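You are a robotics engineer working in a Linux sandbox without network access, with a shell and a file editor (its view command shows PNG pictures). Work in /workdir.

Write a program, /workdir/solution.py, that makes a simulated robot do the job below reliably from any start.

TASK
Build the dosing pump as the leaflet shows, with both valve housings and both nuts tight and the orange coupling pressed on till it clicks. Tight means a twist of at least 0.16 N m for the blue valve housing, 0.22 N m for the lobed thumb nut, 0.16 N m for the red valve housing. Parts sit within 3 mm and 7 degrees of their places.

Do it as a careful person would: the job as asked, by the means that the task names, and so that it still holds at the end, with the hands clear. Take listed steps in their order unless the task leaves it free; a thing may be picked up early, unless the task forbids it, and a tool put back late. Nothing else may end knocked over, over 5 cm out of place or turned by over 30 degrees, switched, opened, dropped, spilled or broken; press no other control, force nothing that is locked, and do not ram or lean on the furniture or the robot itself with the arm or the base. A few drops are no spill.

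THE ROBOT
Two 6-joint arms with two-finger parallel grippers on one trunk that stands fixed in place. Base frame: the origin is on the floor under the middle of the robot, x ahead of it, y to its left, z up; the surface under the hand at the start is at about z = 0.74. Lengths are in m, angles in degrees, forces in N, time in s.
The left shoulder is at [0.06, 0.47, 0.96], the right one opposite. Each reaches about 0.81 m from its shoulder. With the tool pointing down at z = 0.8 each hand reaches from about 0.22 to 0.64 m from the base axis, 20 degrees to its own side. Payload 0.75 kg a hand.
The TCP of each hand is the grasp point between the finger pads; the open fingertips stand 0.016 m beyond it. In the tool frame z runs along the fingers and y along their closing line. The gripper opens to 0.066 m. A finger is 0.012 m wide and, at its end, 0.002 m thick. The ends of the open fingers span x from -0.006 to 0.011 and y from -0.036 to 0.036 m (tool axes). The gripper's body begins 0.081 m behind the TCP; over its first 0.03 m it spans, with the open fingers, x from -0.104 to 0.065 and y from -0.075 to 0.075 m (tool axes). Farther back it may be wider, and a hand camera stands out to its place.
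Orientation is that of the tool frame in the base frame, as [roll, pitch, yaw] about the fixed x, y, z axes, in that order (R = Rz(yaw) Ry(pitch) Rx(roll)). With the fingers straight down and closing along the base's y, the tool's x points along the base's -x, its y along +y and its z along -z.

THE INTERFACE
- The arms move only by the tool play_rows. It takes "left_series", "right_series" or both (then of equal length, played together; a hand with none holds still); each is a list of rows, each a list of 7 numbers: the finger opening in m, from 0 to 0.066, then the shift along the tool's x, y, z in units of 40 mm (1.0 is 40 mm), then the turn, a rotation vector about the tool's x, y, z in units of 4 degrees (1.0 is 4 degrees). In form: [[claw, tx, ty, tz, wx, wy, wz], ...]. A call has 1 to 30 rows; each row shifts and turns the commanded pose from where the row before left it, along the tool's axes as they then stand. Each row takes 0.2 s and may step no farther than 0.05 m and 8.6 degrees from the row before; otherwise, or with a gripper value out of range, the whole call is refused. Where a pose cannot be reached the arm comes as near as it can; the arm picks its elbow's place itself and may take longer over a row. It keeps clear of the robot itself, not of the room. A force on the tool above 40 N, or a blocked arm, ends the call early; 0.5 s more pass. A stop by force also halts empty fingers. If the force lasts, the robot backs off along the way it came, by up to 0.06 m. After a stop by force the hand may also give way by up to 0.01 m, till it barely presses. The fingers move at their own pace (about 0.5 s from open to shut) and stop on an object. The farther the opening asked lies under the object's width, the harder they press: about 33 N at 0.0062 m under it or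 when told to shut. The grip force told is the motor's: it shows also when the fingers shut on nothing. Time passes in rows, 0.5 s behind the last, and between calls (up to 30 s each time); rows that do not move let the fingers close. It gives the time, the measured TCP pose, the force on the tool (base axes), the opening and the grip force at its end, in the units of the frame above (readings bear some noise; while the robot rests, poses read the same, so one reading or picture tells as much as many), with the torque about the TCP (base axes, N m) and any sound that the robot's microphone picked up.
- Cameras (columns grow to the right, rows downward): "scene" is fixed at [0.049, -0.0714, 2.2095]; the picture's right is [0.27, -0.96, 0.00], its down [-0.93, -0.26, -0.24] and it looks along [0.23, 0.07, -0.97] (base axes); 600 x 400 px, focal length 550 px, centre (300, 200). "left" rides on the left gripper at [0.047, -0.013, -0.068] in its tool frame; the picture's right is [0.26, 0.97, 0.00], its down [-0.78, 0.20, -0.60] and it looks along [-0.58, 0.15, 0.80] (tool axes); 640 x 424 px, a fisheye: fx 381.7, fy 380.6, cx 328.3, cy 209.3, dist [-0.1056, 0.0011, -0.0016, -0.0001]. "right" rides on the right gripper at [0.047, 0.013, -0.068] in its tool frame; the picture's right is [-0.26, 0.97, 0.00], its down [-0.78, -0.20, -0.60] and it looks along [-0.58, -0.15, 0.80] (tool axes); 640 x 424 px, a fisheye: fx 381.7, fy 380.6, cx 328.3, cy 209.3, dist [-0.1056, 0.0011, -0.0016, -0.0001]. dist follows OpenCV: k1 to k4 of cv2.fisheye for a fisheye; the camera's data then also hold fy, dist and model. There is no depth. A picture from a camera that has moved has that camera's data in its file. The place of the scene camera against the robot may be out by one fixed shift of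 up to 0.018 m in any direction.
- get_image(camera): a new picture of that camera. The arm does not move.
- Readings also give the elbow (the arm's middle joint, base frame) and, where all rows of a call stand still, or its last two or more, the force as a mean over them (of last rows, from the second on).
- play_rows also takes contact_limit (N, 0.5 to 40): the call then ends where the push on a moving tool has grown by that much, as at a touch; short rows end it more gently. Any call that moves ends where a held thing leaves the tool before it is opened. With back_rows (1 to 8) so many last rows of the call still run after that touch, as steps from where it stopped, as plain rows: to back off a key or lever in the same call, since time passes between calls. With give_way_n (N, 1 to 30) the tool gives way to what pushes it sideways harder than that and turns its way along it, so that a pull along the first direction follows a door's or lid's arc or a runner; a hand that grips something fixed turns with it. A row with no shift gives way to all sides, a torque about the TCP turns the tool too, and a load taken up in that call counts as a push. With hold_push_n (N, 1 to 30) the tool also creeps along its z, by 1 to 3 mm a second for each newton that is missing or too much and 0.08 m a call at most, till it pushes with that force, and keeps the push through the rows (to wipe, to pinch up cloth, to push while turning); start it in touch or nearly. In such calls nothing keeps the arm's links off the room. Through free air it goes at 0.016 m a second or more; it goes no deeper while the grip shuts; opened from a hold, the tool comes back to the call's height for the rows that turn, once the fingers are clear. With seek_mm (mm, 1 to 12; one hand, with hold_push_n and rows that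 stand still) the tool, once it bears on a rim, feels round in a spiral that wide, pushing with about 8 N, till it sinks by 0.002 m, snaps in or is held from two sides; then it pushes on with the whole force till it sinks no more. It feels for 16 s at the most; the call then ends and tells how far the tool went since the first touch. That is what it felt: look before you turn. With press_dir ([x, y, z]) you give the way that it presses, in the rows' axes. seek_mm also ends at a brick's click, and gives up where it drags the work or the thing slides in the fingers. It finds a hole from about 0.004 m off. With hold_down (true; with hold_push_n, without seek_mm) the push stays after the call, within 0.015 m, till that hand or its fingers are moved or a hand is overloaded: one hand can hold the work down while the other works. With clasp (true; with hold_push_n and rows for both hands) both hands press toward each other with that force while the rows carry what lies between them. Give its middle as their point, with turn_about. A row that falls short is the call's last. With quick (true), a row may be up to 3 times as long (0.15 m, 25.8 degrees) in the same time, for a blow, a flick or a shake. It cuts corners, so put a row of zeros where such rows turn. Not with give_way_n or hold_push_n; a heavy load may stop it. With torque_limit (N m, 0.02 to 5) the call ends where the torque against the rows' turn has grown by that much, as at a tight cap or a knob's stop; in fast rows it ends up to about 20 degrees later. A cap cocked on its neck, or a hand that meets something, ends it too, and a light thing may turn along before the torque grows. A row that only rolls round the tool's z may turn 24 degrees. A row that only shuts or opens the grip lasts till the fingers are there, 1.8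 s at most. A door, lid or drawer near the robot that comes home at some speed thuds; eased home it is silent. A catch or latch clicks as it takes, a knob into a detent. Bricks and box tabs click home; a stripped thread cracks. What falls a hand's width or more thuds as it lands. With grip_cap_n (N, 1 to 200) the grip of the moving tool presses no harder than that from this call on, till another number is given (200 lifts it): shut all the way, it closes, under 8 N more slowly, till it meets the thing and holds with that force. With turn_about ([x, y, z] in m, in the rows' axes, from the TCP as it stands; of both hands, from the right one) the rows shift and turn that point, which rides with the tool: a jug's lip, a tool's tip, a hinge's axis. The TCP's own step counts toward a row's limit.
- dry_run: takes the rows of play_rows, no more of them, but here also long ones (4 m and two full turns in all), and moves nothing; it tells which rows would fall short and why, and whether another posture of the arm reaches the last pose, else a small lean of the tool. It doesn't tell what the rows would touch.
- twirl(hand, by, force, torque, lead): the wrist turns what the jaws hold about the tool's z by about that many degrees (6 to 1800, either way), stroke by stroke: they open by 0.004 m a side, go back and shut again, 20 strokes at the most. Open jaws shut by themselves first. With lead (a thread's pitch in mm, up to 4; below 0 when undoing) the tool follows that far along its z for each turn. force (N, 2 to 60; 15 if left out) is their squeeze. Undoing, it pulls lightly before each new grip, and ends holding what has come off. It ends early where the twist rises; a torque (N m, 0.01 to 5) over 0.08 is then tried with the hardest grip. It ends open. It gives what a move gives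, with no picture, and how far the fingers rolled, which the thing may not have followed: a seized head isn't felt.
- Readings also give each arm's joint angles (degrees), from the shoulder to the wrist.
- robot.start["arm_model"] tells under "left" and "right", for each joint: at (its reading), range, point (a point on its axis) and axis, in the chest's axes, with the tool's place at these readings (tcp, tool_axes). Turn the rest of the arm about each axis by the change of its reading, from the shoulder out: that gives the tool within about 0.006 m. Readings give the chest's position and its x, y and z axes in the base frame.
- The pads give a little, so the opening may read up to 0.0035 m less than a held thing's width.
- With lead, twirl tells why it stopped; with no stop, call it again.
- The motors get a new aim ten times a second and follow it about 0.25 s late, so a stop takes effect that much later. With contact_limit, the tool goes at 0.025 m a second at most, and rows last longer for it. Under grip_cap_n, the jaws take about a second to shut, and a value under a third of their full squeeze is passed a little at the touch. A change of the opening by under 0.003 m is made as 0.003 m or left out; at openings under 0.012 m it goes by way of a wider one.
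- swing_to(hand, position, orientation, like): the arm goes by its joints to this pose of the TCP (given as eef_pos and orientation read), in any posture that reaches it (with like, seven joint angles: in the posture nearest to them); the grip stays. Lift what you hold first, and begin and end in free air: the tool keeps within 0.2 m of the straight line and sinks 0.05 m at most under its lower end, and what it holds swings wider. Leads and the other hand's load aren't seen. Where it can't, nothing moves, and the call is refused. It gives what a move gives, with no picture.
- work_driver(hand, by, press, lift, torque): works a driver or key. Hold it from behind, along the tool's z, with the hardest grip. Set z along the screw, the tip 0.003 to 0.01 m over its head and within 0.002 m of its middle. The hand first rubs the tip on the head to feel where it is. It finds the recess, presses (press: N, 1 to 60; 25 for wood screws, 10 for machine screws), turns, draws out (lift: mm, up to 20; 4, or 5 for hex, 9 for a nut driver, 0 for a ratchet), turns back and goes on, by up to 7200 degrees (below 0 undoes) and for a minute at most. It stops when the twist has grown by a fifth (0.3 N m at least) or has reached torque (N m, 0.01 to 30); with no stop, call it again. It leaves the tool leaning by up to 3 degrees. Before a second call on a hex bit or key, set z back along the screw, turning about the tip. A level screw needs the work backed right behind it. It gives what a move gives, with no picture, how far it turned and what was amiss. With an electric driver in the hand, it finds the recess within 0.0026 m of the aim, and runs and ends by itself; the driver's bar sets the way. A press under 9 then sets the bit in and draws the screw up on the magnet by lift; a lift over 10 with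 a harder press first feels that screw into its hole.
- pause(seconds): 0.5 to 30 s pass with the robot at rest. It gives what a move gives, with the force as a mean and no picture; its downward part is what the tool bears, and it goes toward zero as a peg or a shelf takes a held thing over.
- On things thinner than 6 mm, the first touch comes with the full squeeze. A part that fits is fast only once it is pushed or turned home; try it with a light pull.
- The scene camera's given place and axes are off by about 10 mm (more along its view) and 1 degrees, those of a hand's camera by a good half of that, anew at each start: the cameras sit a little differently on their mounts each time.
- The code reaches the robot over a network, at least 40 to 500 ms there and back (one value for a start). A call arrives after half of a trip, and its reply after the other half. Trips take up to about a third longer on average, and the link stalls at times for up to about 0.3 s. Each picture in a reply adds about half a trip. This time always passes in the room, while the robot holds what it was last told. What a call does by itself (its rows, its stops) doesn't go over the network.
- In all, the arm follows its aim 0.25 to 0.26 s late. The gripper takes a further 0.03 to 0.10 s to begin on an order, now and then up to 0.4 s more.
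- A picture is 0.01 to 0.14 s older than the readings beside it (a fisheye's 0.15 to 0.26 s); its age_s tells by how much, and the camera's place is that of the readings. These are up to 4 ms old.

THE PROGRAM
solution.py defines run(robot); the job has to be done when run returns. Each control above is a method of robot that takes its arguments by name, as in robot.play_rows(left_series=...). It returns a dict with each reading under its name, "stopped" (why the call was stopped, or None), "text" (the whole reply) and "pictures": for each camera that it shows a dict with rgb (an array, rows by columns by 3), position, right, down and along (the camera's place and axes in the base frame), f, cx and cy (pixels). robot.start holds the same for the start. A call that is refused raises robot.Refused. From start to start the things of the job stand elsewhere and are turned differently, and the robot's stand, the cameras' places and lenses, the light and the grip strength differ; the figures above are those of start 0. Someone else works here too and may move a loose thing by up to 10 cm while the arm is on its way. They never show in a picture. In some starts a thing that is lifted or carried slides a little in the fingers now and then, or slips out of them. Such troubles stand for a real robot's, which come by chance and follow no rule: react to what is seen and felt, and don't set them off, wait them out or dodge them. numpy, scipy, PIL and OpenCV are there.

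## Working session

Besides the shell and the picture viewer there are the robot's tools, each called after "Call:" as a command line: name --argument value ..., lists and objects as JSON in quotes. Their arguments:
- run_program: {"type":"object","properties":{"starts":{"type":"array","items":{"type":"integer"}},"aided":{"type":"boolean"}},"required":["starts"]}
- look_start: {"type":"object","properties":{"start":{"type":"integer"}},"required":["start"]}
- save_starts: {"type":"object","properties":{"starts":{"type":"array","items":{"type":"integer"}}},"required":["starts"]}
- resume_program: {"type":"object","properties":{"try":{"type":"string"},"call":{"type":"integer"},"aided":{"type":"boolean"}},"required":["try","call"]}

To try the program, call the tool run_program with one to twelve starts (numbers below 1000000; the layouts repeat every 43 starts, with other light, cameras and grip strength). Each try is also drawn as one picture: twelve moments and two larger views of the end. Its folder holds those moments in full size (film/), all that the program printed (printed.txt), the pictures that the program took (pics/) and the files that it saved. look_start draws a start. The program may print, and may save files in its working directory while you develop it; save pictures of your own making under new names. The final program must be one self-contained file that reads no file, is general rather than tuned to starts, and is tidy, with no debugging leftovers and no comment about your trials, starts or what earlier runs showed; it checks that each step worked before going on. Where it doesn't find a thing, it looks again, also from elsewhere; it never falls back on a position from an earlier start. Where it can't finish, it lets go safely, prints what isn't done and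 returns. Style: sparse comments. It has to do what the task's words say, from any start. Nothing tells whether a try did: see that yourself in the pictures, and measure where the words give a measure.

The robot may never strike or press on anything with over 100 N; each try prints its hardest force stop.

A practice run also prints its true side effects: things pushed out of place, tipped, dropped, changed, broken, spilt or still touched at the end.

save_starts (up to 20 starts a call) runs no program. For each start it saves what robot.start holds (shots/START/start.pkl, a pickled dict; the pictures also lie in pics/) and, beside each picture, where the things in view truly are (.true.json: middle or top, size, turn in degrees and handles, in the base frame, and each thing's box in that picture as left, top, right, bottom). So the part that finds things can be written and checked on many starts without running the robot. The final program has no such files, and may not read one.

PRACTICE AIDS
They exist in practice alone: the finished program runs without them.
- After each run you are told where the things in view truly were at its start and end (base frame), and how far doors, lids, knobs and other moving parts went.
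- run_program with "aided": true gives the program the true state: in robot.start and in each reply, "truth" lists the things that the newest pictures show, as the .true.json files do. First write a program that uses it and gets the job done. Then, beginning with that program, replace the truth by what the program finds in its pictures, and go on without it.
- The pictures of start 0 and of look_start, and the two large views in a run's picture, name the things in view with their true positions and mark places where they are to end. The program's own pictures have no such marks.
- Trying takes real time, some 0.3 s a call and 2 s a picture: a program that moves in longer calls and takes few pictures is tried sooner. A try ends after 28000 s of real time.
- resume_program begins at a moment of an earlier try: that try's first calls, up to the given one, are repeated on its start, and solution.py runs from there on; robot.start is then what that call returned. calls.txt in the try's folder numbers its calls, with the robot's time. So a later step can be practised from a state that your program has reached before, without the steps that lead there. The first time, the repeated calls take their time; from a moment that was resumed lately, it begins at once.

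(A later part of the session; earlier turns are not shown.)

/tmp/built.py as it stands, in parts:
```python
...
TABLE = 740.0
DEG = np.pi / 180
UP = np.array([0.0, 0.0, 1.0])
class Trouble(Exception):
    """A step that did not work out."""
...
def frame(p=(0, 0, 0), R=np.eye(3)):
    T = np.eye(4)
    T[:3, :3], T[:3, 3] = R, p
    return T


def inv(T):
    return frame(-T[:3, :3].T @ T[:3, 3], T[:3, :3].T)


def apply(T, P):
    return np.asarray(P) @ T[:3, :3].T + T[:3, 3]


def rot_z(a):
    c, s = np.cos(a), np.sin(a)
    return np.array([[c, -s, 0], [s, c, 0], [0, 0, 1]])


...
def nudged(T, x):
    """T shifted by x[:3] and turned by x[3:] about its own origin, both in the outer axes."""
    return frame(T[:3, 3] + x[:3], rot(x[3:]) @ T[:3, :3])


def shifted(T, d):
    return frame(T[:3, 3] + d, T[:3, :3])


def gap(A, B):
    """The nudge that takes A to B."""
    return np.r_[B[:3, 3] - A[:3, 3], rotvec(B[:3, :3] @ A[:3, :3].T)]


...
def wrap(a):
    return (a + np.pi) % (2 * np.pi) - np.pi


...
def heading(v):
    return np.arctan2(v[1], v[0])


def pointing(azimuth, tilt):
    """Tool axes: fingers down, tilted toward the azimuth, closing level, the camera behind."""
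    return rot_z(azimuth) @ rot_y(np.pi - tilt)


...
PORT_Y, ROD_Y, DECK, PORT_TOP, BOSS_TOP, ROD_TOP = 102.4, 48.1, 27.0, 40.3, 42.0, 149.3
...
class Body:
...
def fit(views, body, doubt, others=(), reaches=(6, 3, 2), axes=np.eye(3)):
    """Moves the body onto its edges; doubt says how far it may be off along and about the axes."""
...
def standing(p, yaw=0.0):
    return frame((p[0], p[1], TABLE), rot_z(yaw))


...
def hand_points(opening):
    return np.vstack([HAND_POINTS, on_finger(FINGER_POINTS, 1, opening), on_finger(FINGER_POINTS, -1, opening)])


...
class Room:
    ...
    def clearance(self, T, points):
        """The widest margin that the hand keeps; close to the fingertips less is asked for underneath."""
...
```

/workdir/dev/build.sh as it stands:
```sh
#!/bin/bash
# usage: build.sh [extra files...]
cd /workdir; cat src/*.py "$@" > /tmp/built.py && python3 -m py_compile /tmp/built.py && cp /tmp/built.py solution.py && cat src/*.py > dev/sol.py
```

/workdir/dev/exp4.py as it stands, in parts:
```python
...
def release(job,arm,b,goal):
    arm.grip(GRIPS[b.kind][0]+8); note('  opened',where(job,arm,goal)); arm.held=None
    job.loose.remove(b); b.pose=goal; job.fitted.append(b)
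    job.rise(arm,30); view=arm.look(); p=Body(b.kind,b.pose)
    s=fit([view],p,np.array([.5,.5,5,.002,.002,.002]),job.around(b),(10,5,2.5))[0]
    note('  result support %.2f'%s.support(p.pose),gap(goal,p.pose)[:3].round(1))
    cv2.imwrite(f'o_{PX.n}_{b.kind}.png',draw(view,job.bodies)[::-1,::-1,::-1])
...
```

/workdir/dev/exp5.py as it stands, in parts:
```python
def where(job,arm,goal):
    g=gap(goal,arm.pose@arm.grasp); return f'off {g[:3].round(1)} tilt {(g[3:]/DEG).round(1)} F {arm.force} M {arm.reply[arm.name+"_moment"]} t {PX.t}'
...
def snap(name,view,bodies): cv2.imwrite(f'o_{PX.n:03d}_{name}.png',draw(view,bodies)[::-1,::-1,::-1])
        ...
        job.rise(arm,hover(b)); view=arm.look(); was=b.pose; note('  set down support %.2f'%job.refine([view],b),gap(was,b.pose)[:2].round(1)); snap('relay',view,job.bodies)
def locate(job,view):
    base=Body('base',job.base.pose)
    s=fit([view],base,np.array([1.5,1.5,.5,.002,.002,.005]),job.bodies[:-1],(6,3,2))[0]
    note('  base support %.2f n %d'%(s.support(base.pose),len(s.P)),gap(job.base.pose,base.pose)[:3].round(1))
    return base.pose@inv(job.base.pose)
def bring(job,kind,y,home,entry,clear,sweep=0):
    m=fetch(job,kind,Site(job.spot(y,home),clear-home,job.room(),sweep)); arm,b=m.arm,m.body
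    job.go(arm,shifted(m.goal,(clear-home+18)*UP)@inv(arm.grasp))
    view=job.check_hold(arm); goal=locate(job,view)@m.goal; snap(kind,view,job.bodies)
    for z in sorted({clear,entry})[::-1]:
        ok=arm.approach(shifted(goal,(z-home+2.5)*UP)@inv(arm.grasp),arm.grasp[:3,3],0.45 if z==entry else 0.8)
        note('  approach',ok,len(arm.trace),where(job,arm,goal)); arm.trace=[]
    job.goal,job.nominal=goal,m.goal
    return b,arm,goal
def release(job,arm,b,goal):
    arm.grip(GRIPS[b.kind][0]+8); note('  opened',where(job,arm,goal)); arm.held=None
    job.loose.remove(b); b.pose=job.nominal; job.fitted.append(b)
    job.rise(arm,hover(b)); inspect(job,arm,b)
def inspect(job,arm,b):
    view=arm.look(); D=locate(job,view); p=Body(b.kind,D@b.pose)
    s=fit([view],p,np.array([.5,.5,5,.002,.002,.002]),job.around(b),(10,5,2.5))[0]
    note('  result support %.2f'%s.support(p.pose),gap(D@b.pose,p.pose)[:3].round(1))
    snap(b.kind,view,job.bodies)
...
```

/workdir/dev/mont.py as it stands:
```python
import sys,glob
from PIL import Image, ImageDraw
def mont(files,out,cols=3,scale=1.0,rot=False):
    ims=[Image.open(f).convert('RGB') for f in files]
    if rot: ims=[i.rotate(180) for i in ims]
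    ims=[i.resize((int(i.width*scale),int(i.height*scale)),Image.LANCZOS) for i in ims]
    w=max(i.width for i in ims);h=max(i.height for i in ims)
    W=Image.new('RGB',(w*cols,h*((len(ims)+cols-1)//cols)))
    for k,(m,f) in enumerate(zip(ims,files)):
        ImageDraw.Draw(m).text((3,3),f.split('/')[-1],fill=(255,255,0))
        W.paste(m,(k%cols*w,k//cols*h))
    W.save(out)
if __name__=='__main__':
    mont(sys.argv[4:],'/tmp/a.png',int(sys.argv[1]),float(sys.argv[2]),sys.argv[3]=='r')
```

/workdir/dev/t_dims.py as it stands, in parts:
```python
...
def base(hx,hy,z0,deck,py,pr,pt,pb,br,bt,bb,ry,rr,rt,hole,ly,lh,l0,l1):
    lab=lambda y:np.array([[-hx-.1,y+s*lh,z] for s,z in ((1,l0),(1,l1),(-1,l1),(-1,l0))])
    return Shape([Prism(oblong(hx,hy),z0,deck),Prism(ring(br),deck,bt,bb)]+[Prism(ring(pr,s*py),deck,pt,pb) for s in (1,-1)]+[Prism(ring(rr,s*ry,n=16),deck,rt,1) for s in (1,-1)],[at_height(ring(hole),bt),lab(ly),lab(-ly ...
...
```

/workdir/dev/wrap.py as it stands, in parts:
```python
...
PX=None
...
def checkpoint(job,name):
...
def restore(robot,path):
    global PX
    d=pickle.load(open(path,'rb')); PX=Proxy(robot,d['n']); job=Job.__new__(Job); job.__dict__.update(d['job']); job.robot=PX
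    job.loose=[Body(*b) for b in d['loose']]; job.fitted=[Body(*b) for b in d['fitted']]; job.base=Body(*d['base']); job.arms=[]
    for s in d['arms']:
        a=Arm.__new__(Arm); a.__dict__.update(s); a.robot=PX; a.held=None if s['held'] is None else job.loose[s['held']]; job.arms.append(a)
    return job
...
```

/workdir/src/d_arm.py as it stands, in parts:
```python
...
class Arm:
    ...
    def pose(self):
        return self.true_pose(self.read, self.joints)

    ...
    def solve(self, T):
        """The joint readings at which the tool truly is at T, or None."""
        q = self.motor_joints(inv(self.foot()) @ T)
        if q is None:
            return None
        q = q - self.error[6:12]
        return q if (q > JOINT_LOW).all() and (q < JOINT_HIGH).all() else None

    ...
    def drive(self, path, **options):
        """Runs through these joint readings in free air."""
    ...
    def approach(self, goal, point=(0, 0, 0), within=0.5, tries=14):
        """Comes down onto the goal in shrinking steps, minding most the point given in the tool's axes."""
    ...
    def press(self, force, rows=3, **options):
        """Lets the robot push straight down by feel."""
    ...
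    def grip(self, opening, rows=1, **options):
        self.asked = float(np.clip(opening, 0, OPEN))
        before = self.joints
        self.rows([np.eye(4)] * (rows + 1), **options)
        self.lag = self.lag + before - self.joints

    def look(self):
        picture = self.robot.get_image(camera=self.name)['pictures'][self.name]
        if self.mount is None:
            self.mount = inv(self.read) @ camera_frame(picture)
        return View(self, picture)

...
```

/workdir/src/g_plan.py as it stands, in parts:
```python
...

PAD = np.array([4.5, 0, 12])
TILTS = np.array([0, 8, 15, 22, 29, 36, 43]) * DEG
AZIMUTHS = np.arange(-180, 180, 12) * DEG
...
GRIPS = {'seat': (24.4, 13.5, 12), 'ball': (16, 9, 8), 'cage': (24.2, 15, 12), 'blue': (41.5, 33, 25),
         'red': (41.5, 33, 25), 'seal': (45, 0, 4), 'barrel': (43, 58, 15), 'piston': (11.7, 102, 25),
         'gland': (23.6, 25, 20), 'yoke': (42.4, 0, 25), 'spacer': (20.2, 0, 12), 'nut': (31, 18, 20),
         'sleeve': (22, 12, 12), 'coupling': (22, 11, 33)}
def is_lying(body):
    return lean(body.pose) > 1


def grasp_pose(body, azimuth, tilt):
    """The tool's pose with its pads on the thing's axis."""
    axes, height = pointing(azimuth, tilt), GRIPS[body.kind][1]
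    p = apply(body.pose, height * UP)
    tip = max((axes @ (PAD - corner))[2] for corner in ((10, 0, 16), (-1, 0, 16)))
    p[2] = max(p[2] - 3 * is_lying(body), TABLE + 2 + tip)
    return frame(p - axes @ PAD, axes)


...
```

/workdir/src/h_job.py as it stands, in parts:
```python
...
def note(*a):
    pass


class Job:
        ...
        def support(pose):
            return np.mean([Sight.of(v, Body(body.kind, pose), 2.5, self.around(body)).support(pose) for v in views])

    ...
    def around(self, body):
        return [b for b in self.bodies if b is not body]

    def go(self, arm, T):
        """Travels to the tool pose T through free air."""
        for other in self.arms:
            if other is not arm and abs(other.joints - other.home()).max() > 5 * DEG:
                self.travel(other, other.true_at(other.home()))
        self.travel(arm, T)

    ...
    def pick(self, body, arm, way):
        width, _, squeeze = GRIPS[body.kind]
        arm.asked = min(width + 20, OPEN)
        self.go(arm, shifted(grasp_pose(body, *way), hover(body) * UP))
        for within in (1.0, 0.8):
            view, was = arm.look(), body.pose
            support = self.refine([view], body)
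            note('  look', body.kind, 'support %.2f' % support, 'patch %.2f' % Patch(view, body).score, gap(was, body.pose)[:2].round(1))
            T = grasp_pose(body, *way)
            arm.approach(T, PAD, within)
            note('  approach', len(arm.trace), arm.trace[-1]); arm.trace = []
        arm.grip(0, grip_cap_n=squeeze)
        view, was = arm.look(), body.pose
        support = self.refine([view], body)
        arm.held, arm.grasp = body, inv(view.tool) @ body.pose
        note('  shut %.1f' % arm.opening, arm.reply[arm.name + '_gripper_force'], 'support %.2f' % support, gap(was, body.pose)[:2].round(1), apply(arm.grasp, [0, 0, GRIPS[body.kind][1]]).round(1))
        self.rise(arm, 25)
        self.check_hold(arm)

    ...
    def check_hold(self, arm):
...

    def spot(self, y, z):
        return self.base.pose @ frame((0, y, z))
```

View /tmp/a.png

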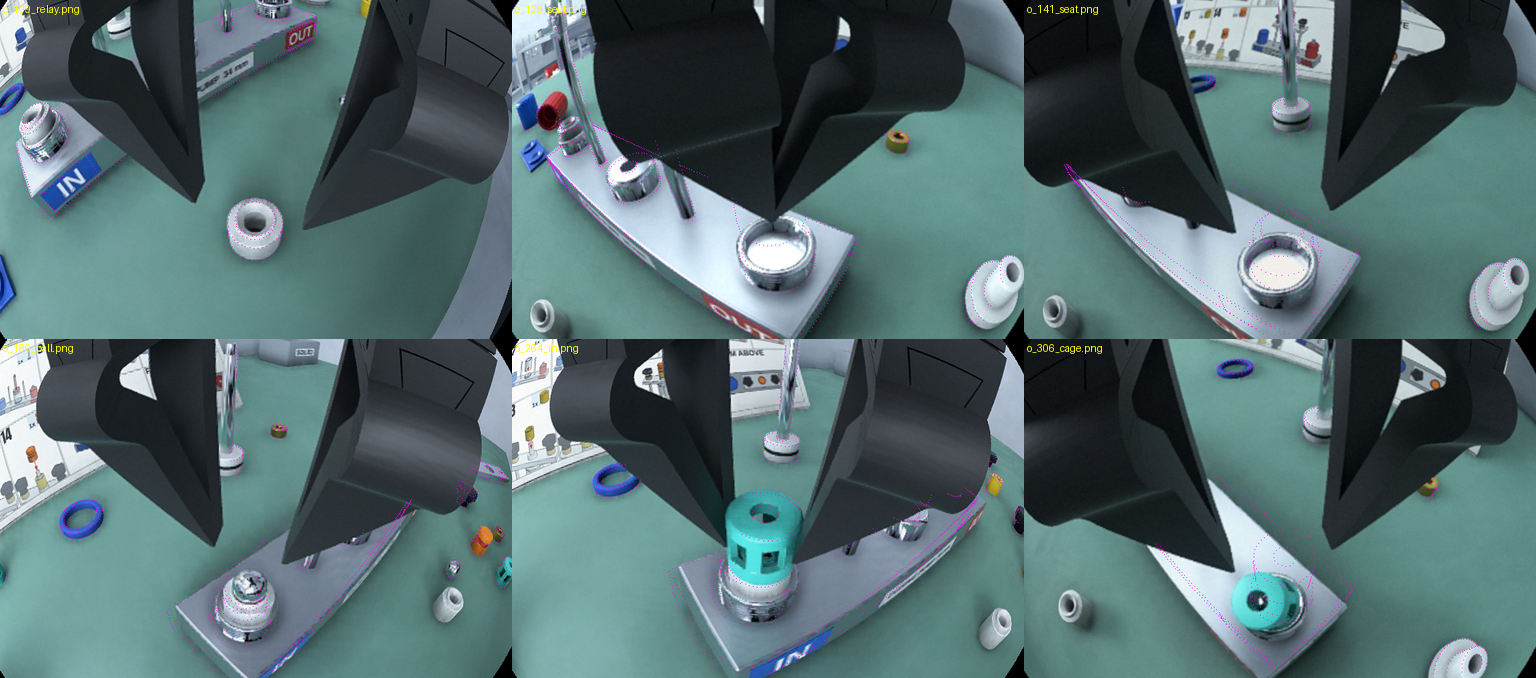

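```bash
cd /workdir && python3 - <<'E'
s=open('src/g_plan.py').read()
s=s.replace('''PAD = np.array([4.5, 0, 12])
''','''SCREWED = ('blue', 'red', 'nut')
''')
s=s.replace('''def grasp_pose(body, azimuth, tilt):
    """The tool's pose with its pads on the thing's axis."""
    axes, height = pointing(azimuth, tilt), GRIPS[body.kind][1]
    p = apply(body.pose, height * UP)
    tip = max((axes @ (PAD - corner))[2] for corner in ((10, 0, 16), (-1, 0, 16)))
    p[2] = max(p[2] - 3 * is_lying(body), TABLE + 2 + tip)
    return frame(p - axes @ PAD, axes)
''','''def pad(body):
    """The tool's point that goes on the thing's axis; for what is screwed it lies on the wrist's axis."""
    return np.array([0.5 if body.kind in SCREWED and not is_lying(body) else 4.0, 0, 12])


def grasp_pose(body, azimuth, tilt):
    axes, height = pointing(azimuth, tilt), GRIPS[body.kind][1]
    p = apply(body.pose, height * UP)
    tip = max((axes @ (pad(body) - corner))[2] for corner in ((10, 0, 16), (-1, 0, 16)))
    p[2] = max(p[2] - 3 * is_lying(body), TABLE + 2 + tip)
    return frame(p - axes @ pad(body), axes)
''')
open('src/g_plan.py','w').write(s)
s=open('src/h_job.py').read()
s=s.replace("arm.approach(T, PAD, within)","arm.approach(T, pad(body), within)")
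s=s.replace('''    def spot(self''','''    def move_base(self, pose):
        for body in self.fitted:
            body.pose = pose @ inv(self.base.pose) @ body.pose
        self.base.pose = pose

    def locate(self, view):
        """Follows the base, which may slide; tells how well its edges agree."""
        last = standing(self.base.pose[:3, 3], heading(self.base.pose[:, 0]))
        others, best = self.around(self.base), (-1, None)
        for x, y, yaw in [(0, 0, 0)] + [(x, y, yaw) for x in (0, -7, 7) for y in (0, -7, 7) for yaw in (0, -4, 4)]:
            probe = Body('base', nudged(last, np.array([x, y, 0, 0, 0, yaw * DEG])))
            sight = fit([view], probe, np.array([4, 4, 0.5, 0.002, 0.002, 0.04]), others, (12, 6, 3, 2))[0]
            best = max(best, (sight.support(probe.pose), probe.pose), key=lambda b: b[0])
            if best[0] > 0.55:
                break
        note('  base support %.2f n %d' % (best[0], len(sight.P)), gap(self.base.pose, best[1])[:3].round(1), 'yaw %.1f' % (heading(best[1][:, 0]) / DEG))
        self.move_base(best[1])
        return best[0]

    def spot(self''')
open('src/h_job.py','w').write(s)
s=open('dev/exp5.py').read()
old=s[s.index("def locate(job"):s.index("def bring(")]
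s=s.replace(old,'''def locate(job,view):
    was=job.base.pose; job.locate(view); return job.base.pose@inv(was)
''')
s=s.replace("job.goal,job.nominal=goal,m.goal","job.goal=goal").replace("b.pose=job.nominal","b.pose=goal")
s=s.replace("D=locate(job,view); p=Body(b.kind,D@b.pose)","locate(job,view); p=Body(b.kind,b.pose)").replace("gap(D@b.pose,p.pose)","gap(b.pose,p.pose)")
open('dev/exp5.py','w').write(s)
E
cat > dev/m.py <<'E'
def run(robot):
    global TILTS
    job=restore(robot,'/workdir/runs/016_start0/ck_cages.pkl'); arm=job.arms[0]
    job.loose.append(Body('seat',standing((318,-69))))
    job.go(arm,frame(job.spot(PORT_Y,120)[:3,3],pointing(-45*DEG,0))); v=arm.look(); job.locate(v); snap('base',v,job.bodies)
    TILTS=TILTS[:1]
    b,arm,goal=bring(job,'blue',PORT_Y,27,73,73)
    checkpoint(job,'blue')
    arm.approach(shifted(goal,16*UP)@inv(arm.grasp),arm.grasp[:3,3],0.6); note('  approach',len(arm.trace),where(job,arm,goal)); arm.trace=[]
    arm.press(3,5); note('  press',where(job,arm,goal)); v=job.check_hold(arm); job.locate(v); snap('in',v,job.bodies)
    checkpoint(job,'blue2')
    for i in range(4):
        r=arm.note(arm.robot.twirl(hand='left',by=360,force=15,torque=0.07,lead=2)); note('  twirl',where(job,arm,goal),arm.joints/DEG,arm.opening)
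        v=arm.look(); job.locate(v); p=Body('blue',job.spot(PORT_Y,34)); s=fit([v],p,np.array([.5,.5,8,.002,.002,.002]),job.around(b),(20,10,5,2.5))[0]
        note('   z %.1f support %.2f'%(p.pose[2,3]-job.base.pose[2,3],s.support(p.pose))); b.pose=p.pose; snap('tw',v,job.bodies)
E
dev/build.sh dev/wrap.py dev/exp5.py dev/m.py
cat > dev/lg.sh <<'E'
#!/bin/bash
sed -e 's/.press_dir.: \[[^]]*\]//' -e 's/the commanded pose is now the measured one/REBASED/' -e 's/the \(left\|right\) tool went since the first touch/went/' -e 's/it sank and bears again, or is held from two sides/SANK/' -e 's/stopped in row \([0-9]*\) ([a-z]* hand)/stop\1/' -e 's/play_rows //' /workdir/runs/$1/log.txt | cut -c1-${2:-260}
E
chmod +x dev/lg.sh
```

```text
(no output)
```

Call:
resume_program --try "016_start0" --call 306 --aided true

```text
start 0: the program ran to its end; ended at 620 s after 50 calls; force stops 0; side effects: none; picture: runs/017_start0/film.png
truly, at the start (base frame, m): valve seat middle [0.314, -0.034, 0.75], turned -112.0 degrees; ball cage middle [0.251, -0.158, 0.751], turned 132.0 degrees; brass spacer middle [0.586, -0.173, 0.745], turned 118.0 degrees; valve seat middle [0.463, 0.46, 0.75], turned 104.0 degrees; valve ball middle [0.328, -0.109, 0.748], turned 100.0 degrees; ball cage middle [0.594, 0.192, 0.751], turned -46.0 degrees; brass spacer middle [0.267, -0.231, 0.745], turned -31.0 degrees; barrel seal middle [0.598, 0.082, 0.744], turned -136.0 degrees; pump barrel middle [0.355, 0.393, 0.777], turned -92.0 degrees; pump piston middle [0.57, -0.07, 0.805], turned 78.0 degrees; rod gland middle [0.466, -0.273, 0.757], turned 128.0 degrees; pump yoke middle [0.287, -0.443, 0.745], turned 44.0 degrees; stroke sleeve middle [0.399, -0.301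, 0.751], turned 3.0 degrees; blue valve housing middle [0.427, 0.316, 0.765], turned 36.0 degrees; lobed thumb nut middle [0.438, -0.411, 0.752], turned 111.0 degrees; red valve housing middle [0.463, 0.238, 0.761], turned 49.0 degrees
truly, at the end (base frame, m): ball cage middle [0.42, -0.159, 0.788], turned 22.0 degrees; brass spacer middle [0.586, -0.173, 0.745], turned 118.0 degrees; valve seat middle [0.32, -0.066, 0.75], turned 48.0 degrees; valve ball middle [0.424, -0.16, 0.781], turned 134.0 degrees; brass spacer middle [0.267, -0.231, 0.745], turned -31.0 degrees; barrel seal middle [0.598, 0.082, 0.744], turned -136.0 degrees; pump barrel middle [0.355, 0.393, 0.777], turned -92.0 degrees; pump piston middle [0.57, -0.07, 0.805], turned 78.0 degrees; rod gland middle [0.466, -0.273, 0.757], turned 128.0 degrees; pump yoke middle [0.287, -0.443, 0.745], turned 44.0 degrees; stroke sleeve middle [0.399, -0.301, 0.751], turned 3.0 degrees; blue valve housing middle [0.433, 0.044, 0.799], turned -159.0 degrees; lobed thumb nut middle [0.438, -0.411, 0.752], turned 111.0 degrees; red valve housing middle [0.463, 0.238, 0.761], turned 49.0 degrees; lobed thumb nut middle [0.336, -0.253, 0.752], turned -10.0 degrees; rod coupling middle [0.3, -0.177, 0.752], turned 109.0 degrees
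```

```bash
cd /workdir && dev/lg.sh 017_start0 500; ls runs/017_start0
```

```text
 311   base support 0.60 n 611 [-6.  -3.5  0.8] yaw -2.9
 311 MOVE blue left cost 5.5 [-24.   0.] at [428. 313. 765.] to [428.  46. 768.]
 314   look blue support 0.68 patch 0.92 [-0.1  0.3]
 320   approach 7 [ 0.4  0.6 -0.   0.1 -0.  -0.1]
 321   look blue support 0.74 patch 0.92 [-0.4  0.4]
 324   approach 4 [-0.4 -0.1  0.5 -0.1  0.1  0.1]
 326   shut 40.7 22.8 support 0.69 [0.5 0.2] [ 0.9  0.5 11.4]
 329   hold 40.7 support 0.66 -> 0.89 [-0.3 -0.1 -1.1] [-0.4 -1.8  0. ]
 332   hold 40.7 support 0.66 -> 0.93 [-0.3 -0.1 -1.1] [-0.3 -1.9 -0. ]
 332   base support 0.71 n 391 [ 0.   0.1 -0.3] yaw -2.5
 336   approach True 5 off [ 0.2  0.4 48.7] tilt [ 0.  -0.1 -0. ] F [-4.6  5.9 -1.9] M [-0.11, -0.09, -0.01] t 491.4
 336 CHECKPOINT blue t 491.4
 346   approach 11 off [ 0.1 -0.8 16. ] tilt [-0.1 -0.4  0.4] F [ 1.8 -0.7  0.2] M [-0.11, -0.04, -0.03] t 502.1
 347   press off [ 1.3 -0.1 11.3] tilt [-0.2 -0.7  0.4] F [ 2.2 -0.8  4.5] M [0.2, 0.05, 0.0] t 503.9
 348   hold 40.7 support 0.51 -> 0.92 [ 0.7  0.  -0.6] [-0.4  0.2 -0. ]
 348   base support 0.57 n 322 [ 0.3 -1.1  1.5] yaw -2.7
 348 CHECKPOINT blue2 t 503.9
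 349     >> twirl {'hand': 'left', 'by': 360, 'force': 15, 'torque': 0.07, 'lead': 2} fingers rolled: 65.0 | strokes: 4 | stopped: the twist at the wrist rose to the torque asked for
 349   twirl off [2.1 1.7 5.5] tilt [ -0.9   0.1 -76.6] F [ 2.2 -2.2  0.1] M [0.09, 0.14, -0.04] t 527.4 [-48.6   52.05  53.83   0.47  75.03 105.28] 61.9
 350   base support 0.79 n 262 [-0.9 -0.1 -1.1] yaw -2.3
 350    z 34.7 support 0.89
 351     >> twirl {'hand': 'left', 'by': 360, 'force': 15, 'torque': 0.07, 'lead': 2} fingers rolled: 0.0 | strokes: 2 | stopped: the twist at the wrist rose to the torque asked for
 351   twirl off [3.2 1.8 4.3] tilt [ -1.4  -0.1 -79.5] F [-0.4 -0.1 -0.3] M [0.05, -0.02, -0.02] t 540.8 [-48.31  52.    54.18   0.    74.45 108.59] 61.9
 352   base support 0.78 n 330 [ 0.1 -0.1 -0.2] yaw -2.2
 352    z 34.9 support 0.90
 353     >> twirl {'hand': 'left', 'by': 360, 'force': 15, 'torque': 0.07, 'lead': 2} fingers rolled: 1.0 | strokes: 2 | stopped: the twist at the wrist rose to the torque asked for
 353   twirl off [3.9 3.4 2.3] tilt [ -2.    0.  -81.2] F [-0.7  3.6  0.1] M [-0.03, 0.03, 0.02] t 554.6 [-47.93  52.03  54.51  -0.5   74.17 110.81] 61.699999999999996
 354   base support 0.88 n 389 [ 2.5 -2.5 -0. ] yaw -2.5
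 354    z 36.0 support 0.95
 355     >> twirl {'hand': 'left', 'by': 360, 'force': 15, 'torque': 0.07, 'lead': 2} fingers rolled: 41.0 | strokes: 3
 355   twirl off [ -2.2  -2.5 -24.7] tilt [  -1.6    2.4 -147.2] F [-2.6  4.1  1.5] M [0.07, 0.08, -0.02] t 619.2 [-49.34  56.61  50.91   1.12  75.18 174.98] 65.9
 356   base support 0.57 n 496 [ 1.  -1.  -0.1] yaw -2.6
 356    z 35.1 support 0.88
calls.txt
ck_blue.pkl
ck_blue2.pkl
film
film.png
log.txt
o_311_base.png
o_332_blue.png
o_348_in.png
o_350_tw.png
o_352_tw.png
o_354_tw.png
o_356_tw.png
pics
printed.txt
solution.py
```

```bash
cd /workdir/runs/017_start0 && python3 ../../dev/mont.py 3 0.8 n o_332_blue.png o_348_in.png o_350_tw.png o_352_tw.png o_354_tw.png o_356_tw.png; tail -12 calls.txt; cat printed.txt | tail
```

```text
345 501.1 s play_rows
346 502.1 s play_rows
347 503.9 s play_rows
348 504.2 s get_image
349 527.4 s twirl
350 527.7 s get_image
351 540.8 s twirl
352 541.1 s get_image
353 554.6 s twirl
354 555.0 s get_image
355 619.2 s twirl
356 619.5 s get_image
```

View /tmp/a.png

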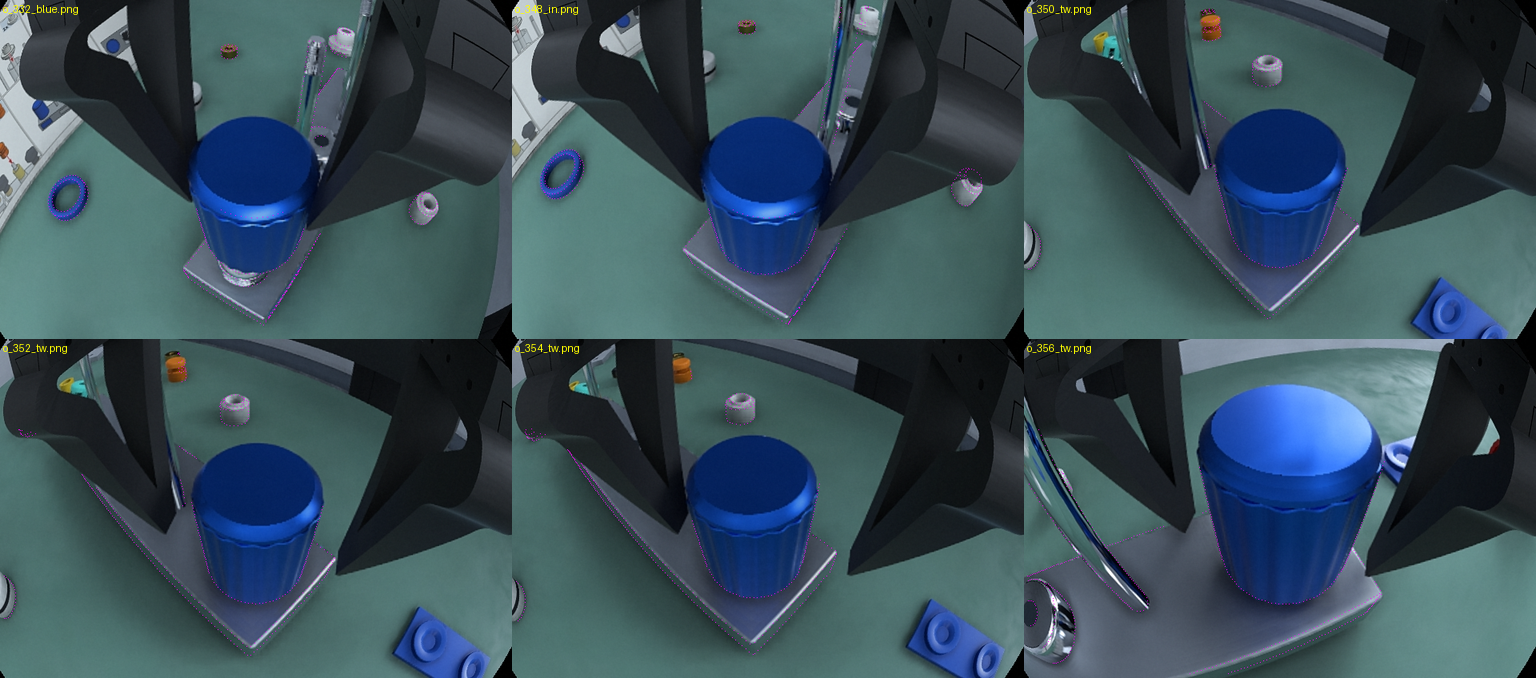

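```bash
cd /workdir && cat >> dev/exp5.py <<'E'
def about(T,centre,a): return frame(centre,rot_z(a))@frame(-centre)@T
def swing(arm,centre,angle,**options):
    T=arm.pose; n=int(abs(angle)/(8*DEG))+1
    path=[arm.solve(about(T,centre,a)) for a in np.linspace(0,angle,n+1)[1:]]
    if any(q is None for q in path): raise Trouble('swing')
    return arm.drive(path,**options)
def height(job,arm,b,name='tw'):
    v=arm.look(); job.locate(v); p=Body(b.kind,b.pose); s=fit([v],p,np.array([.5,.5,8,.002,.002,.002]),job.around(b),(10,5,2.5))[0]
    z=p.pose[2,3]-job.base.pose[2,3]
    note('   z %.1f support %.2f'%(z,s.support(p.pose))); b.pose=shifted(b.pose,(p.pose[2,3]-b.pose[2,3])*UP); snap(name,v,job.bodies); return z
def azimuth(arm): return heading(arm.pose[:3,1])-np.pi/2
E
cat > dev/m.py <<'E'
def run(robot):
    job=restore(robot,'/workdir/runs/017_start0/ck_blue2.pkl'); arm=job.arms[0]; b=arm.held
    job.loose.remove(b); job.fitted.append(b); b.pose=job.spot(PORT_Y,38); arm.held=None
    note('az',azimuth(arm)/DEG)
    room=job.room(b)
    for op in (42,50): note([room.clearance(grasp_pose(b,a*DEG,0),hand_points(op)) for a in range(-180,1,10)])
    for i in range(14):
        a0=azimuth(arm)
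        swing(arm,b.middle,wrap(-128*DEG-a0),rest=2,torque_limit=0.25); note('  stroke %.0f'%(wrap(azimuth(arm)-a0)/DEG),arm.force,arm.reply['left_moment'],'%.1f'%arm.opening,'t',PX.t)
        arm.grip(49)
        swing(arm,b.middle,wrap(-52*DEG-azimuth(arm)))
        height(job,arm,b)
        arm.approach(grasp_pose(b,-52*DEG,0),pad(b),1.0); note('  approach',len(arm.trace),arm.trace[-1]); arm.trace=[]
        arm.grip(0,grip_cap_n=25)
E
dev/build.sh dev/wrap.py dev/exp5.py dev/m.py
```

```text
(no output)
```

Call:
resume_program --try "017_start0" --call 348 --aided true

```text
start 0: the program ran to its end; ended at 671 s after 107 calls; force stops 0; side effects: dp housing is still touched; picture: runs/018_start0/film.png
truly, at the start (base frame, m): valve seat middle [0.314, -0.034, 0.75], turned -112.0 degrees; ball cage middle [0.251, -0.158, 0.751], turned 132.0 degrees; brass spacer middle [0.586, -0.173, 0.745], turned 118.0 degrees; valve seat middle [0.463, 0.46, 0.75], turned 104.0 degrees; valve ball middle [0.328, -0.109, 0.748], turned 100.0 degrees; ball cage middle [0.594, 0.192, 0.751], turned -46.0 degrees; brass spacer middle [0.267, -0.231, 0.745], turned -31.0 degrees; barrel seal middle [0.598, 0.082, 0.744], turned -136.0 degrees; pump barrel middle [0.355, 0.393, 0.777], turned -92.0 degrees; pump piston middle [0.57, -0.07, 0.805], turned 78.0 degrees; rod gland middle [0.466, -0.273, 0.757], turned 128.0 degrees; pump yoke middle [0.287, -0.443, 0.745], turned 44.0 degrees; stroke sleeve middle [0.399, -0.301, 0.751], turned 3.0 degrees; blue valve housing middle [0.427, 0.316, 0.765], turned 36.0 degrees; lobed thumb nut middle [0.438, -0.411, 0.752], turned 111.0 degrees; red valve housing middle [0.463, 0.238, 0.761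], turned 49.0 degrees
truly, at the end (base frame, m): ball cage middle [0.418, -0.155, 0.788], turned 23.0 degrees; brass spacer middle [0.586, -0.173, 0.745], turned 118.0 degrees; valve seat middle [0.32, -0.066, 0.75], turned 48.0 degrees; valve ball middle [0.42, -0.155, 0.781], turned 126.0 degrees; brass spacer middle [0.267, -0.231, 0.745], turned -31.0 degrees; barrel seal middle [0.598, 0.082, 0.744], turned -136.0 degrees; pump barrel middle [0.355, 0.393, 0.777], turned -92.0 degrees; pump piston middle [0.57, -0.07, 0.805], turned 78.0 degrees; rod gland middle [0.466, -0.273, 0.757], turned 128.0 degrees; pump yoke middle [0.287, -0.443, 0.745], turned 44.0 degrees; stroke sleeve middle [0.399, -0.301, 0.751], turned 3.0 degrees; blue valve housing middle [0.429, 0.048, 0.794], turned 45.0 degrees; lobed thumb nut middle [0.438, -0.411, 0.752], turned 111.0 degrees; red valve housing middle [0.463, 0.238, 0.761], turned 49.0 degrees; lobed thumb nut middle [0.336, -0.253, 0.752], turned -10.0 degrees; rod coupling middle [0.3, -0.177, 0.752], turned 109.0 degrees
```

```bash
cd /workdir && dev/lg.sh 018_start0 300
```

```text
 348 az -74.04934730412712
 348 [1, 1, 0, 0, 1, 5, 5, 5, 5, 5, 5, 5, 5, 1, 0, 0, 1, 1, 1]
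 348 [0, 0, 0, 0, 0, 5, 8, 8, 8, 8, 8, 8, 5, 1, 0, 0, 0, 0, 0]
 349   stroke -54 [0.1 1.9 4.8] [0.01, -0.05, 0.03] 40.7 t 507.0
 352   base support 0.75 n 343 [ 0.2  0.  -1.2] yaw -2.6
 352    z 34.9 support 0.84
 355   approach 4 [ 0.9  0.8  0.6  0.2 -0.  -0.1]
 357   stroke -76 [-9.  10.3  0.9] [-0.16, -0.22, 0.06] 41.2 t 519.5
 360   base support 0.74 n 366 [-0.2 -0.5  0.3] yaw -2.7
 360    z 35.3 support 0.82
 363   approach 4 [-0.3 -0.8  0.1 -0.   0.2 -0.1]
 365   stroke -76 [-6.  10.3 -0.3] [0.11, -0.11, 0.05] 41.4 t 531.9
 368   base support 0.77 n 356 [-0.   0.2 -0.1] yaw -2.6
 368    z 34.4 support 0.83
 372   approach 5 [ 0.3 -0.3  0.2 -0.1 -0.1 -0. ]
 374   stroke -76 [-7.1  9.7 -2.1] [-0.29, -0.22, 0.06] 40.7 t 545.2
 377   base support 0.75 n 363 [ 0.5 -0.1 -0. ] yaw -2.8
 377    z 39.6 support 0.63
 378   approach 2 [ 0.1 -0.7  0.8 -0.2  0.1  0.2]
 380   stroke -75 [ 1.6 -2.1 -0.2] [0.15, 0.18, 0.05] 41.2 t 555.3
 383   base support 0.67 n 397 [-0.5  1.3 -0.1] yaw -3.0
 383    z 40.2 support 0.56
 387   approach 5 [-0.3 -0.1  1.3  0.1  0.2 -0.2]
 389   stroke -76 [ 3.5 -4.1  1.4] [0.27, 0.34, 0.11] 41.4 t 568.8
 392   base support 0.68 n 334 [ 0.3  0.3 -0.1] yaw -2.9
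 392    z 39.0 support 0.66
 392   approach 1 [ 0.4 -0.5  1.1 -0.   0.   0.7]
 394   stroke -76 [ 0.   2.3 -1.2] [0.03, 0.07, 0.09] 40.7 t 577.9
 397   base support 0.69 n 342 [-0.3 -0.1 -0. ] yaw -2.9
 397    z 38.6 support 0.68
 399   approach 3 [ 0.6 -0.9  0.4 -0.1  0.  -0.2]
 401   stroke -76 [ 0.8  0.9 -0.8] [0.17, 0.03, 0.07] 41.4 t 589.0
 404   base support 0.66 n 384 [-0.  -0.3  0.2] yaw -2.9
 404    z 38.7 support 0.65
 410   approach 7 [ 0.   0.5  0.3  0.2  0.1 -0.1]
 412   stroke -76 [-3.7  3.8 -0.3] [-0.18, -0.09, 0.05] 41.2 t 604.5
 415   base support 0.68 n 349 [ 0.3  0.2 -0.1] yaw -2.9
 415    z 37.8 support 0.63
 415   approach 1 [ 0.4 -0.3 -0.2  0.1 -0.1  0.6]
 417   stroke -75 [-4.5  6.1 -0.7] [-0.19, -0.16, 0.06] 40.7 t 613.8
 420   base support 0.69 n 349 [ 0.1  0.1 -0. ] yaw -2.8
 420    z 37.3 support 0.60
 420   approach 1 [ 0.5 -0.6  0.3 -0.2 -0.1  0.7]
 422   stroke -76 [ 0.8 -1.6 -0.4] [-0.02, -0.13, 0.07] 41.4 t 622.9
 425   base support 0.73 n 324 [ 0.2 -1.7 -0. ] yaw -2.7
 425    z 30.3 support 0.84
 427   approach 3 [ 0.7 -0.9  0.   0.4  0.5 -0.2]
 429   stroke -77 [-7.9 11.7  2.6] [-0.27, -0.38, 0.02] 40.7 t 634.1
 432   base support 0.76 n 310 [ 0.   0.2 -0.2] yaw -2.6
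 432    z 31.4 support 0.93
 435   approach 4 [ 0.6 -0.  -0.1  0.2  0.1  0. ]
 437   stroke -76 [ 2.1 -1.5 -2.9] [0.1, 0.16, 0.04] 41.4 t 646.4
 440   base support 0.75 n 371 [-0.5  0.   0.4] yaw -2.7
 440    z 36.3 support 0.66
 441   approach 2 [-0.9  0.2  1.2  0.4  0.2 -0.2]
 443   stroke -77 [-2.8  4.6 -4. ] [-0.11, -0.12, 0.03] 41.2 t 656.7
 446   base support 0.68 n 406 [-0.1  1.   0.1] yaw -2.8
 446    z 36.2 support 0.55
 454   approach 9 [-0.4 -0.3  1.6  0.4  0.2 -0.1]
```

```bash
cd /workdir && cat > dev/m.py <<'E'
def run(robot):
    job=restore(robot,'/workdir/runs/017_start0/ck_blue2.pkl'); PX.n=455; arm=job.arms[0]; b=arm.held
    job.loose.remove(b); job.fitted.append(b); b.pose=job.spot(PORT_Y,29); arm.held=None; arm.note(robot.start); arm.lag=np.zeros(6)
    for i in range(8):
        a0=azimuth(arm)
        for k in range(4):
            ok=swing(arm,b.middle,-19*DEG,rest=2,torque_limit=0.4); note('  stroke %.1f'%(wrap(azimuth(arm)-a0)/DEG),arm.force,arm.reply['left_moment'],'%.1f'%arm.opening,'lag6 %.2f'%(arm.lag[5]/DEG),'t',PX.t)
            if not ok or arm.reply['left_moment'][2]>0.45: break
        arm.grip(49)
        swing(arm,b.middle,wrap(-52*DEG-azimuth(arm)))
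        height(job,arm,b)
        if k<3: break
        arm.approach(grasp_pose(b,-52*DEG,0),pad(b),1.0); arm.trace=[]
        arm.grip(0,grip_cap_n=25)
    checkpoint(job,'tight')
E
dev/build.sh dev/wrap.py dev/exp5.py dev/m.py
```

```text
(no output)
```

Call:
resume_program --try "018_start0" --call 455 --aided true

```text
start 0: the program ran to its end; ended at 695 s after 17 calls; force stops 0; side effects: none; picture: runs/019_start0/film.png
truly, at the start (base frame, m): valve seat middle [0.314, -0.034, 0.75], turned -112.0 degrees; ball cage middle [0.251, -0.158, 0.751], turned 132.0 degrees; brass spacer middle [0.586, -0.173, 0.745], turned 118.0 degrees; valve seat middle [0.463, 0.46, 0.75], turned 104.0 degrees; valve ball middle [0.328, -0.109, 0.748], turned 100.0 degrees; ball cage middle [0.594, 0.192, 0.751], turned -46.0 degrees; brass spacer middle [0.267, -0.231, 0.745], turned -31.0 degrees; barrel seal middle [0.598, 0.082, 0.744], turned -136.0 degrees; pump barrel middle [0.355, 0.393, 0.777], turned -92.0 degrees; pump piston middle [0.57, -0.07, 0.805], turned 78.0 degrees; rod gland middle [0.466, -0.273, 0.757], turned 128.0 degrees; pump yoke middle [0.287, -0.443, 0.745], turned 44.0 degrees; stroke sleeve middle [0.399, -0.301, 0.751], turned 3.0 degrees; blue valve housing middle [0.427, 0.316, 0.765], turned 36.0 degrees; lobed thumb nut middle [0.438, -0.411, 0.752], turned 111.0 degrees; red valve housing middle [0.463, 0.238, 0.761], turned 49.0 degrees
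truly, at the end (base frame, m): ball cage middle [0.418, -0.155, 0.788], turned 23.0 degrees; brass spacer middle [0.586, -0.173, 0.745], turned 118.0 degrees; valve seat middle [0.32, -0.066, 0.75], turned 48.0 degrees; valve ball middle [0.42, -0.155, 0.781], turned 126.0 degrees; brass spacer middle [0.267, -0.231, 0.745], turned -31.0 degrees; barrel seal middle [0.598, 0.082, 0.744], turned -136.0 degrees; pump barrel middle [0.355, 0.393, 0.777], turned -92.0 degrees; pump piston middle [0.57, -0.07, 0.805], turned 78.0 degrees; rod gland middle [0.466, -0.273, 0.757], turned 128.0 degrees; pump yoke middle [0.287, -0.443, 0.745], turned 44.0 degrees; stroke sleeve middle [0.399, -0.301, 0.751], turned 3.0 degrees; blue valve housing middle [0.429, 0.048, 0.794], turned -31.0 degrees; lobed thumb nut middle [0.438, -0.411, 0.752], turned 111.0 degrees; red valve housing middle [0.463, 0.238, 0.761], turned 49.0 degrees; lobed thumb nut middle [0.336, -0.253, 0.752], turned -10.0 degrees; rod coupling middle [0.3, -0.177, 0.752], turned 109.0 degrees
```

```bash
cd /workdir && dev/lg.sh 019_start0 300
```

```text
 456   stroke -18.8 [-7.2  7.4 -5.4] [-0.02, -0.19, 0.05] 41.2 lag6 0.35 t 672.7
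 457   stroke -37.4 [-6.7  8.9 -5.2] [-0.1, -0.11, 0.07] 41.2 lag6 0.56 t 674.5
 458   stroke -55.7 [-5.4  6.7 -0.1] [-0.1, -0.14, 0.13] 41.2 lag6 0.87 t 676.3
 459   stroke -73.3 [ 2.1 -2.6  0.4] [0.16, 0.08, 0.31] 40.7 lag6 1.48 t 678.2
 462   base support 0.73 n 306 [ 0.5 -0.6 -1.4] yaw -2.6
 462    z 26.9 support 0.78
 469     >> {'torque_limit': 0.4} stop3: the torque grew by the amount asked; REBASED
 469   stroke -14.3 [-0.2  2.5  0.4] [0.03, 0.06, -0.37] 40.9 lag6 0.00 t 691.4
 472   base support 0.73 n 370 [-0.4  0.4  0.5] yaw -2.7
 472    z 26.2 support 0.73
 472 CHECKPOINT tight t 694.1
```

```bash
cd /workdir && cat > dev/m.py <<'E'
def run(robot):
    job=restore(robot,'/workdir/runs/019_start0/ck_tight.pkl'); arm=job.arms[0]; b=job.fitted[-1]
    for cap in (12,200):
        arm.approach(grasp_pose(b,-52*DEG,0),pad(b),1.0); arm.trace=[]
        arm.grip(0,grip_cap_n=cap); note('grip',arm.reply['left_gripper_force'])
        a0=azimuth(arm)
        for k in range(14):
            ok=swing(arm,b.middle,-5*DEG,rest=2); note('  stroke %.1f'%(wrap(azimuth(arm)-a0)/DEG),arm.force,arm.reply['left_moment'],'%.1f'%arm.opening,'lag6 %.2f'%(arm.lag[5]/DEG),'t',PX.t)
            if not ok or arm.reply['left_moment'][2]>1.6: break
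        arm.grip(49)
        swing(arm,b.middle,wrap(-52*DEG-azimuth(arm)))
        height(job,arm,b)
E
dev/build.sh dev/wrap.py dev/exp5.py dev/m.py
```

```text
(no output)
```

Call:
resume_program --try "019_start0" --call 472 --aided true

```text
start 0: the program ran to its end; ended at 756 s after 44 calls; force stops 0; side effects: none; picture: runs/020_start0/film.png
truly, at the start (base frame, m): valve seat middle [0.314, -0.034, 0.75], turned -112.0 degrees; ball cage middle [0.251, -0.158, 0.751], turned 132.0 degrees; brass spacer middle [0.586, -0.173, 0.745], turned 118.0 degrees; valve seat middle [0.463, 0.46, 0.75], turned 104.0 degrees; valve ball middle [0.328, -0.109, 0.748], turned 100.0 degrees; ball cage middle [0.594, 0.192, 0.751], turned -46.0 degrees; brass spacer middle [0.267, -0.231, 0.745], turned -31.0 degrees; barrel seal middle [0.598, 0.082, 0.744], turned -136.0 degrees; pump barrel middle [0.355, 0.393, 0.777], turned -92.0 degrees; pump piston middle [0.57, -0.07, 0.805], turned 78.0 degrees; rod gland middle [0.466, -0.273, 0.757], turned 128.0 degrees; pump yoke middle [0.287, -0.443, 0.745], turned 44.0 degrees; stroke sleeve middle [0.399, -0.301, 0.751], turned 3.0 degrees; blue valve housing middle [0.427, 0.316, 0.765], turned 36.0 degrees; lobed thumb nut middle [0.438, -0.411, 0.752], turned 111.0 degrees; red valve housing middle [0.463, 0.238, 0.761], turned 49.0 degrees
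truly, at the end (base frame, m): ball cage middle [0.418, -0.155, 0.788], turned 23.0 degrees; brass spacer middle [0.586, -0.173, 0.745], turned 118.0 degrees; valve seat middle [0.32, -0.066, 0.75], turned 48.0 degrees; valve ball middle [0.42, -0.155, 0.781], turned 126.0 degrees; brass spacer middle [0.267, -0.231, 0.745], turned -31.0 degrees; barrel seal middle [0.598, 0.082, 0.744], turned -136.0 degrees; pump barrel middle [0.355, 0.393, 0.777], turned -92.0 degrees; pump piston middle [0.57, -0.07, 0.805], turned 78.0 degrees; rod gland middle [0.466, -0.273, 0.757], turned 128.0 degrees; pump yoke middle [0.287, -0.443, 0.745], turned 44.0 degrees; stroke sleeve middle [0.399, -0.301, 0.751], turned 3.0 degrees; blue valve housing middle [0.429, 0.048, 0.794], turned -31.0 degrees; lobed thumb nut middle [0.438, -0.411, 0.752], turned 111.0 degrees; red valve housing middle [0.463, 0.238, 0.761], turned 49.0 degrees; lobed thumb nut middle [0.336, -0.253, 0.752], turned -10.0 degrees; rod coupling middle [0.3, -0.177, 0.752], turned 109.0 degrees
```

```bash
cd /workdir && dev/lg.sh 020_start0 300
```

```text
 475 grip 9.1
 476   stroke -3.3 [ 4.2 -3.9  2.8] [0.1, 0.08, 0.17] 41.8 lag6 1.89 t 699.7
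 477   stroke -6.9 [ 4.4 -3.8  2.3] [0.09, 0.14, 0.05] 41.6 lag6 1.37 t 701.6
 478   stroke -10.6 [-1.7  2.8 -0.2] [-0.02, -0.08, 0.09] 41.2 lag6 1.50 t 703.5
 479   stroke -13.5 [-2.1  3.1 -1.2] [-0.11, -0.14, 0.21] 40.9 lag6 2.32 t 705.5
 480   stroke -16.0 [-1.6  3.2  0.4] [-0.04, -0.14, 0.4] 41.2 lag6 2.64 t 706.9
 481   stroke -18.7 [-5.   7.5  0.4] [-0.07, -0.09, 0.26] 41.4 lag6 2.41 t 708.3
 482   stroke -21.1 [-6.   8.7  0.4] [0.03, -0.17, 0.35] 41.6 lag6 2.68 t 709.7
 483   stroke -23.6 [-7.5 10.1  0.1] [0.03, -0.15, 0.38] 41.6 lag6 2.62 t 711.1
 484   stroke -26.4 [-4.   8.3  0.2] [-0.08, 0.05, 0.21] 41.2 lag6 2.34 t 712.6
 485   stroke -29.6 [-0.4  4.9  0.3] [0.15, 0.14, 0.13] 40.9 lag6 1.96 t 714.5
 486   stroke -32.8 [-3.9  5.7  2.8] [0.14, -0.03, 0.16] 40.9 lag6 1.84 t 715.9
 487   stroke -36.0 [-4.5  6.5  3.2] [-0.09, -0.12, 0.15] 40.9 lag6 2.06 t 717.4
 488   stroke -38.8 [-5.6  8.6  3. ] [-0.1, -0.18, 0.24] 40.9 lag6 2.30 t 718.8
 489   stroke -41.7 [-6.9  8.4  3. ] [-0.05, -0.16, 0.19] 41.2 lag6 2.26 t 720.3
 492   base support 0.74 n 286 [ 0.  -0.2 -0.3] yaw -2.7
 492    z 29.4 support 0.62
 499 grip 32.9
 500   stroke -1.8 [-1.8  1.4  0. ] [-0.11, -0.16, 0.48] 41.2 lag6 3.26 t 734.2
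 501   stroke -4.0 [-1.6  0.9  0.7] [-0.04, -0.07, 0.42] 41.2 lag6 3.00 t 735.7
 502   stroke -6.8 [-4.5  6.1 -0.4] [-0.03, -0.17, 0.29] 41.2 lag6 2.22 t 737.1
 503   stroke -10.0 [-3.7  4.  -0.1] [0.03, -0.06, 0.2] 40.7 lag6 1.94 t 738.5
 504   stroke -12.4 [-2.9  4.   1.1] [0.04, -0.02, 0.41] 40.5 lag6 2.80 t 739.9
 505   stroke -13.7 [-7.6  8.3  0.6] [-0.05, -0.15, 0.59] 40.5 lag6 3.81 t 741.4
 506   stroke -14.9 [-4.8  5.2  0. ] [0.09, -0.25, 0.71] 40.7 lag6 3.90 t 742.8
 507   stroke -15.8 [-5.6  5.2  0.1] [0.07, -0.24, 0.74] 40.7 lag6 4.22 t 744.2
 508   stroke -16.9 [-7.8  8.3 -0.8] [-0.03, -0.2, 0.67] 40.7 lag6 4.05 t 745.6
 509   stroke -18.3 [-4.2  6.  -0.1] [0.01, -0.22, 0.61] 40.9 lag6 3.71 t 747.0
 510   stroke -19.7 [-1.   1.   0.7] [0.02, 0.04, 0.64] 40.9 lag6 3.69 t 748.5
 511   stroke -21.3 [ 0.6 -1.1  4.1] [0.16, 0.18, 0.62] 41.2 lag6 3.58 t 749.9
 512   stroke -22.9 [-7.7  8.4 -2.7] [-0.15, -0.1, 0.54] 41.2 lag6 3.49 t 751.3
 513   stroke -25.9 [-5.5  6.3  0.6] [-0.09, -0.25, 0.26] 40.7 lag6 2.11 t 752.7
 516   base support 0.75 n 302 [ 0.1  0.2 -0.2] yaw -2.6
 516    z 23.4 support 0.71
```

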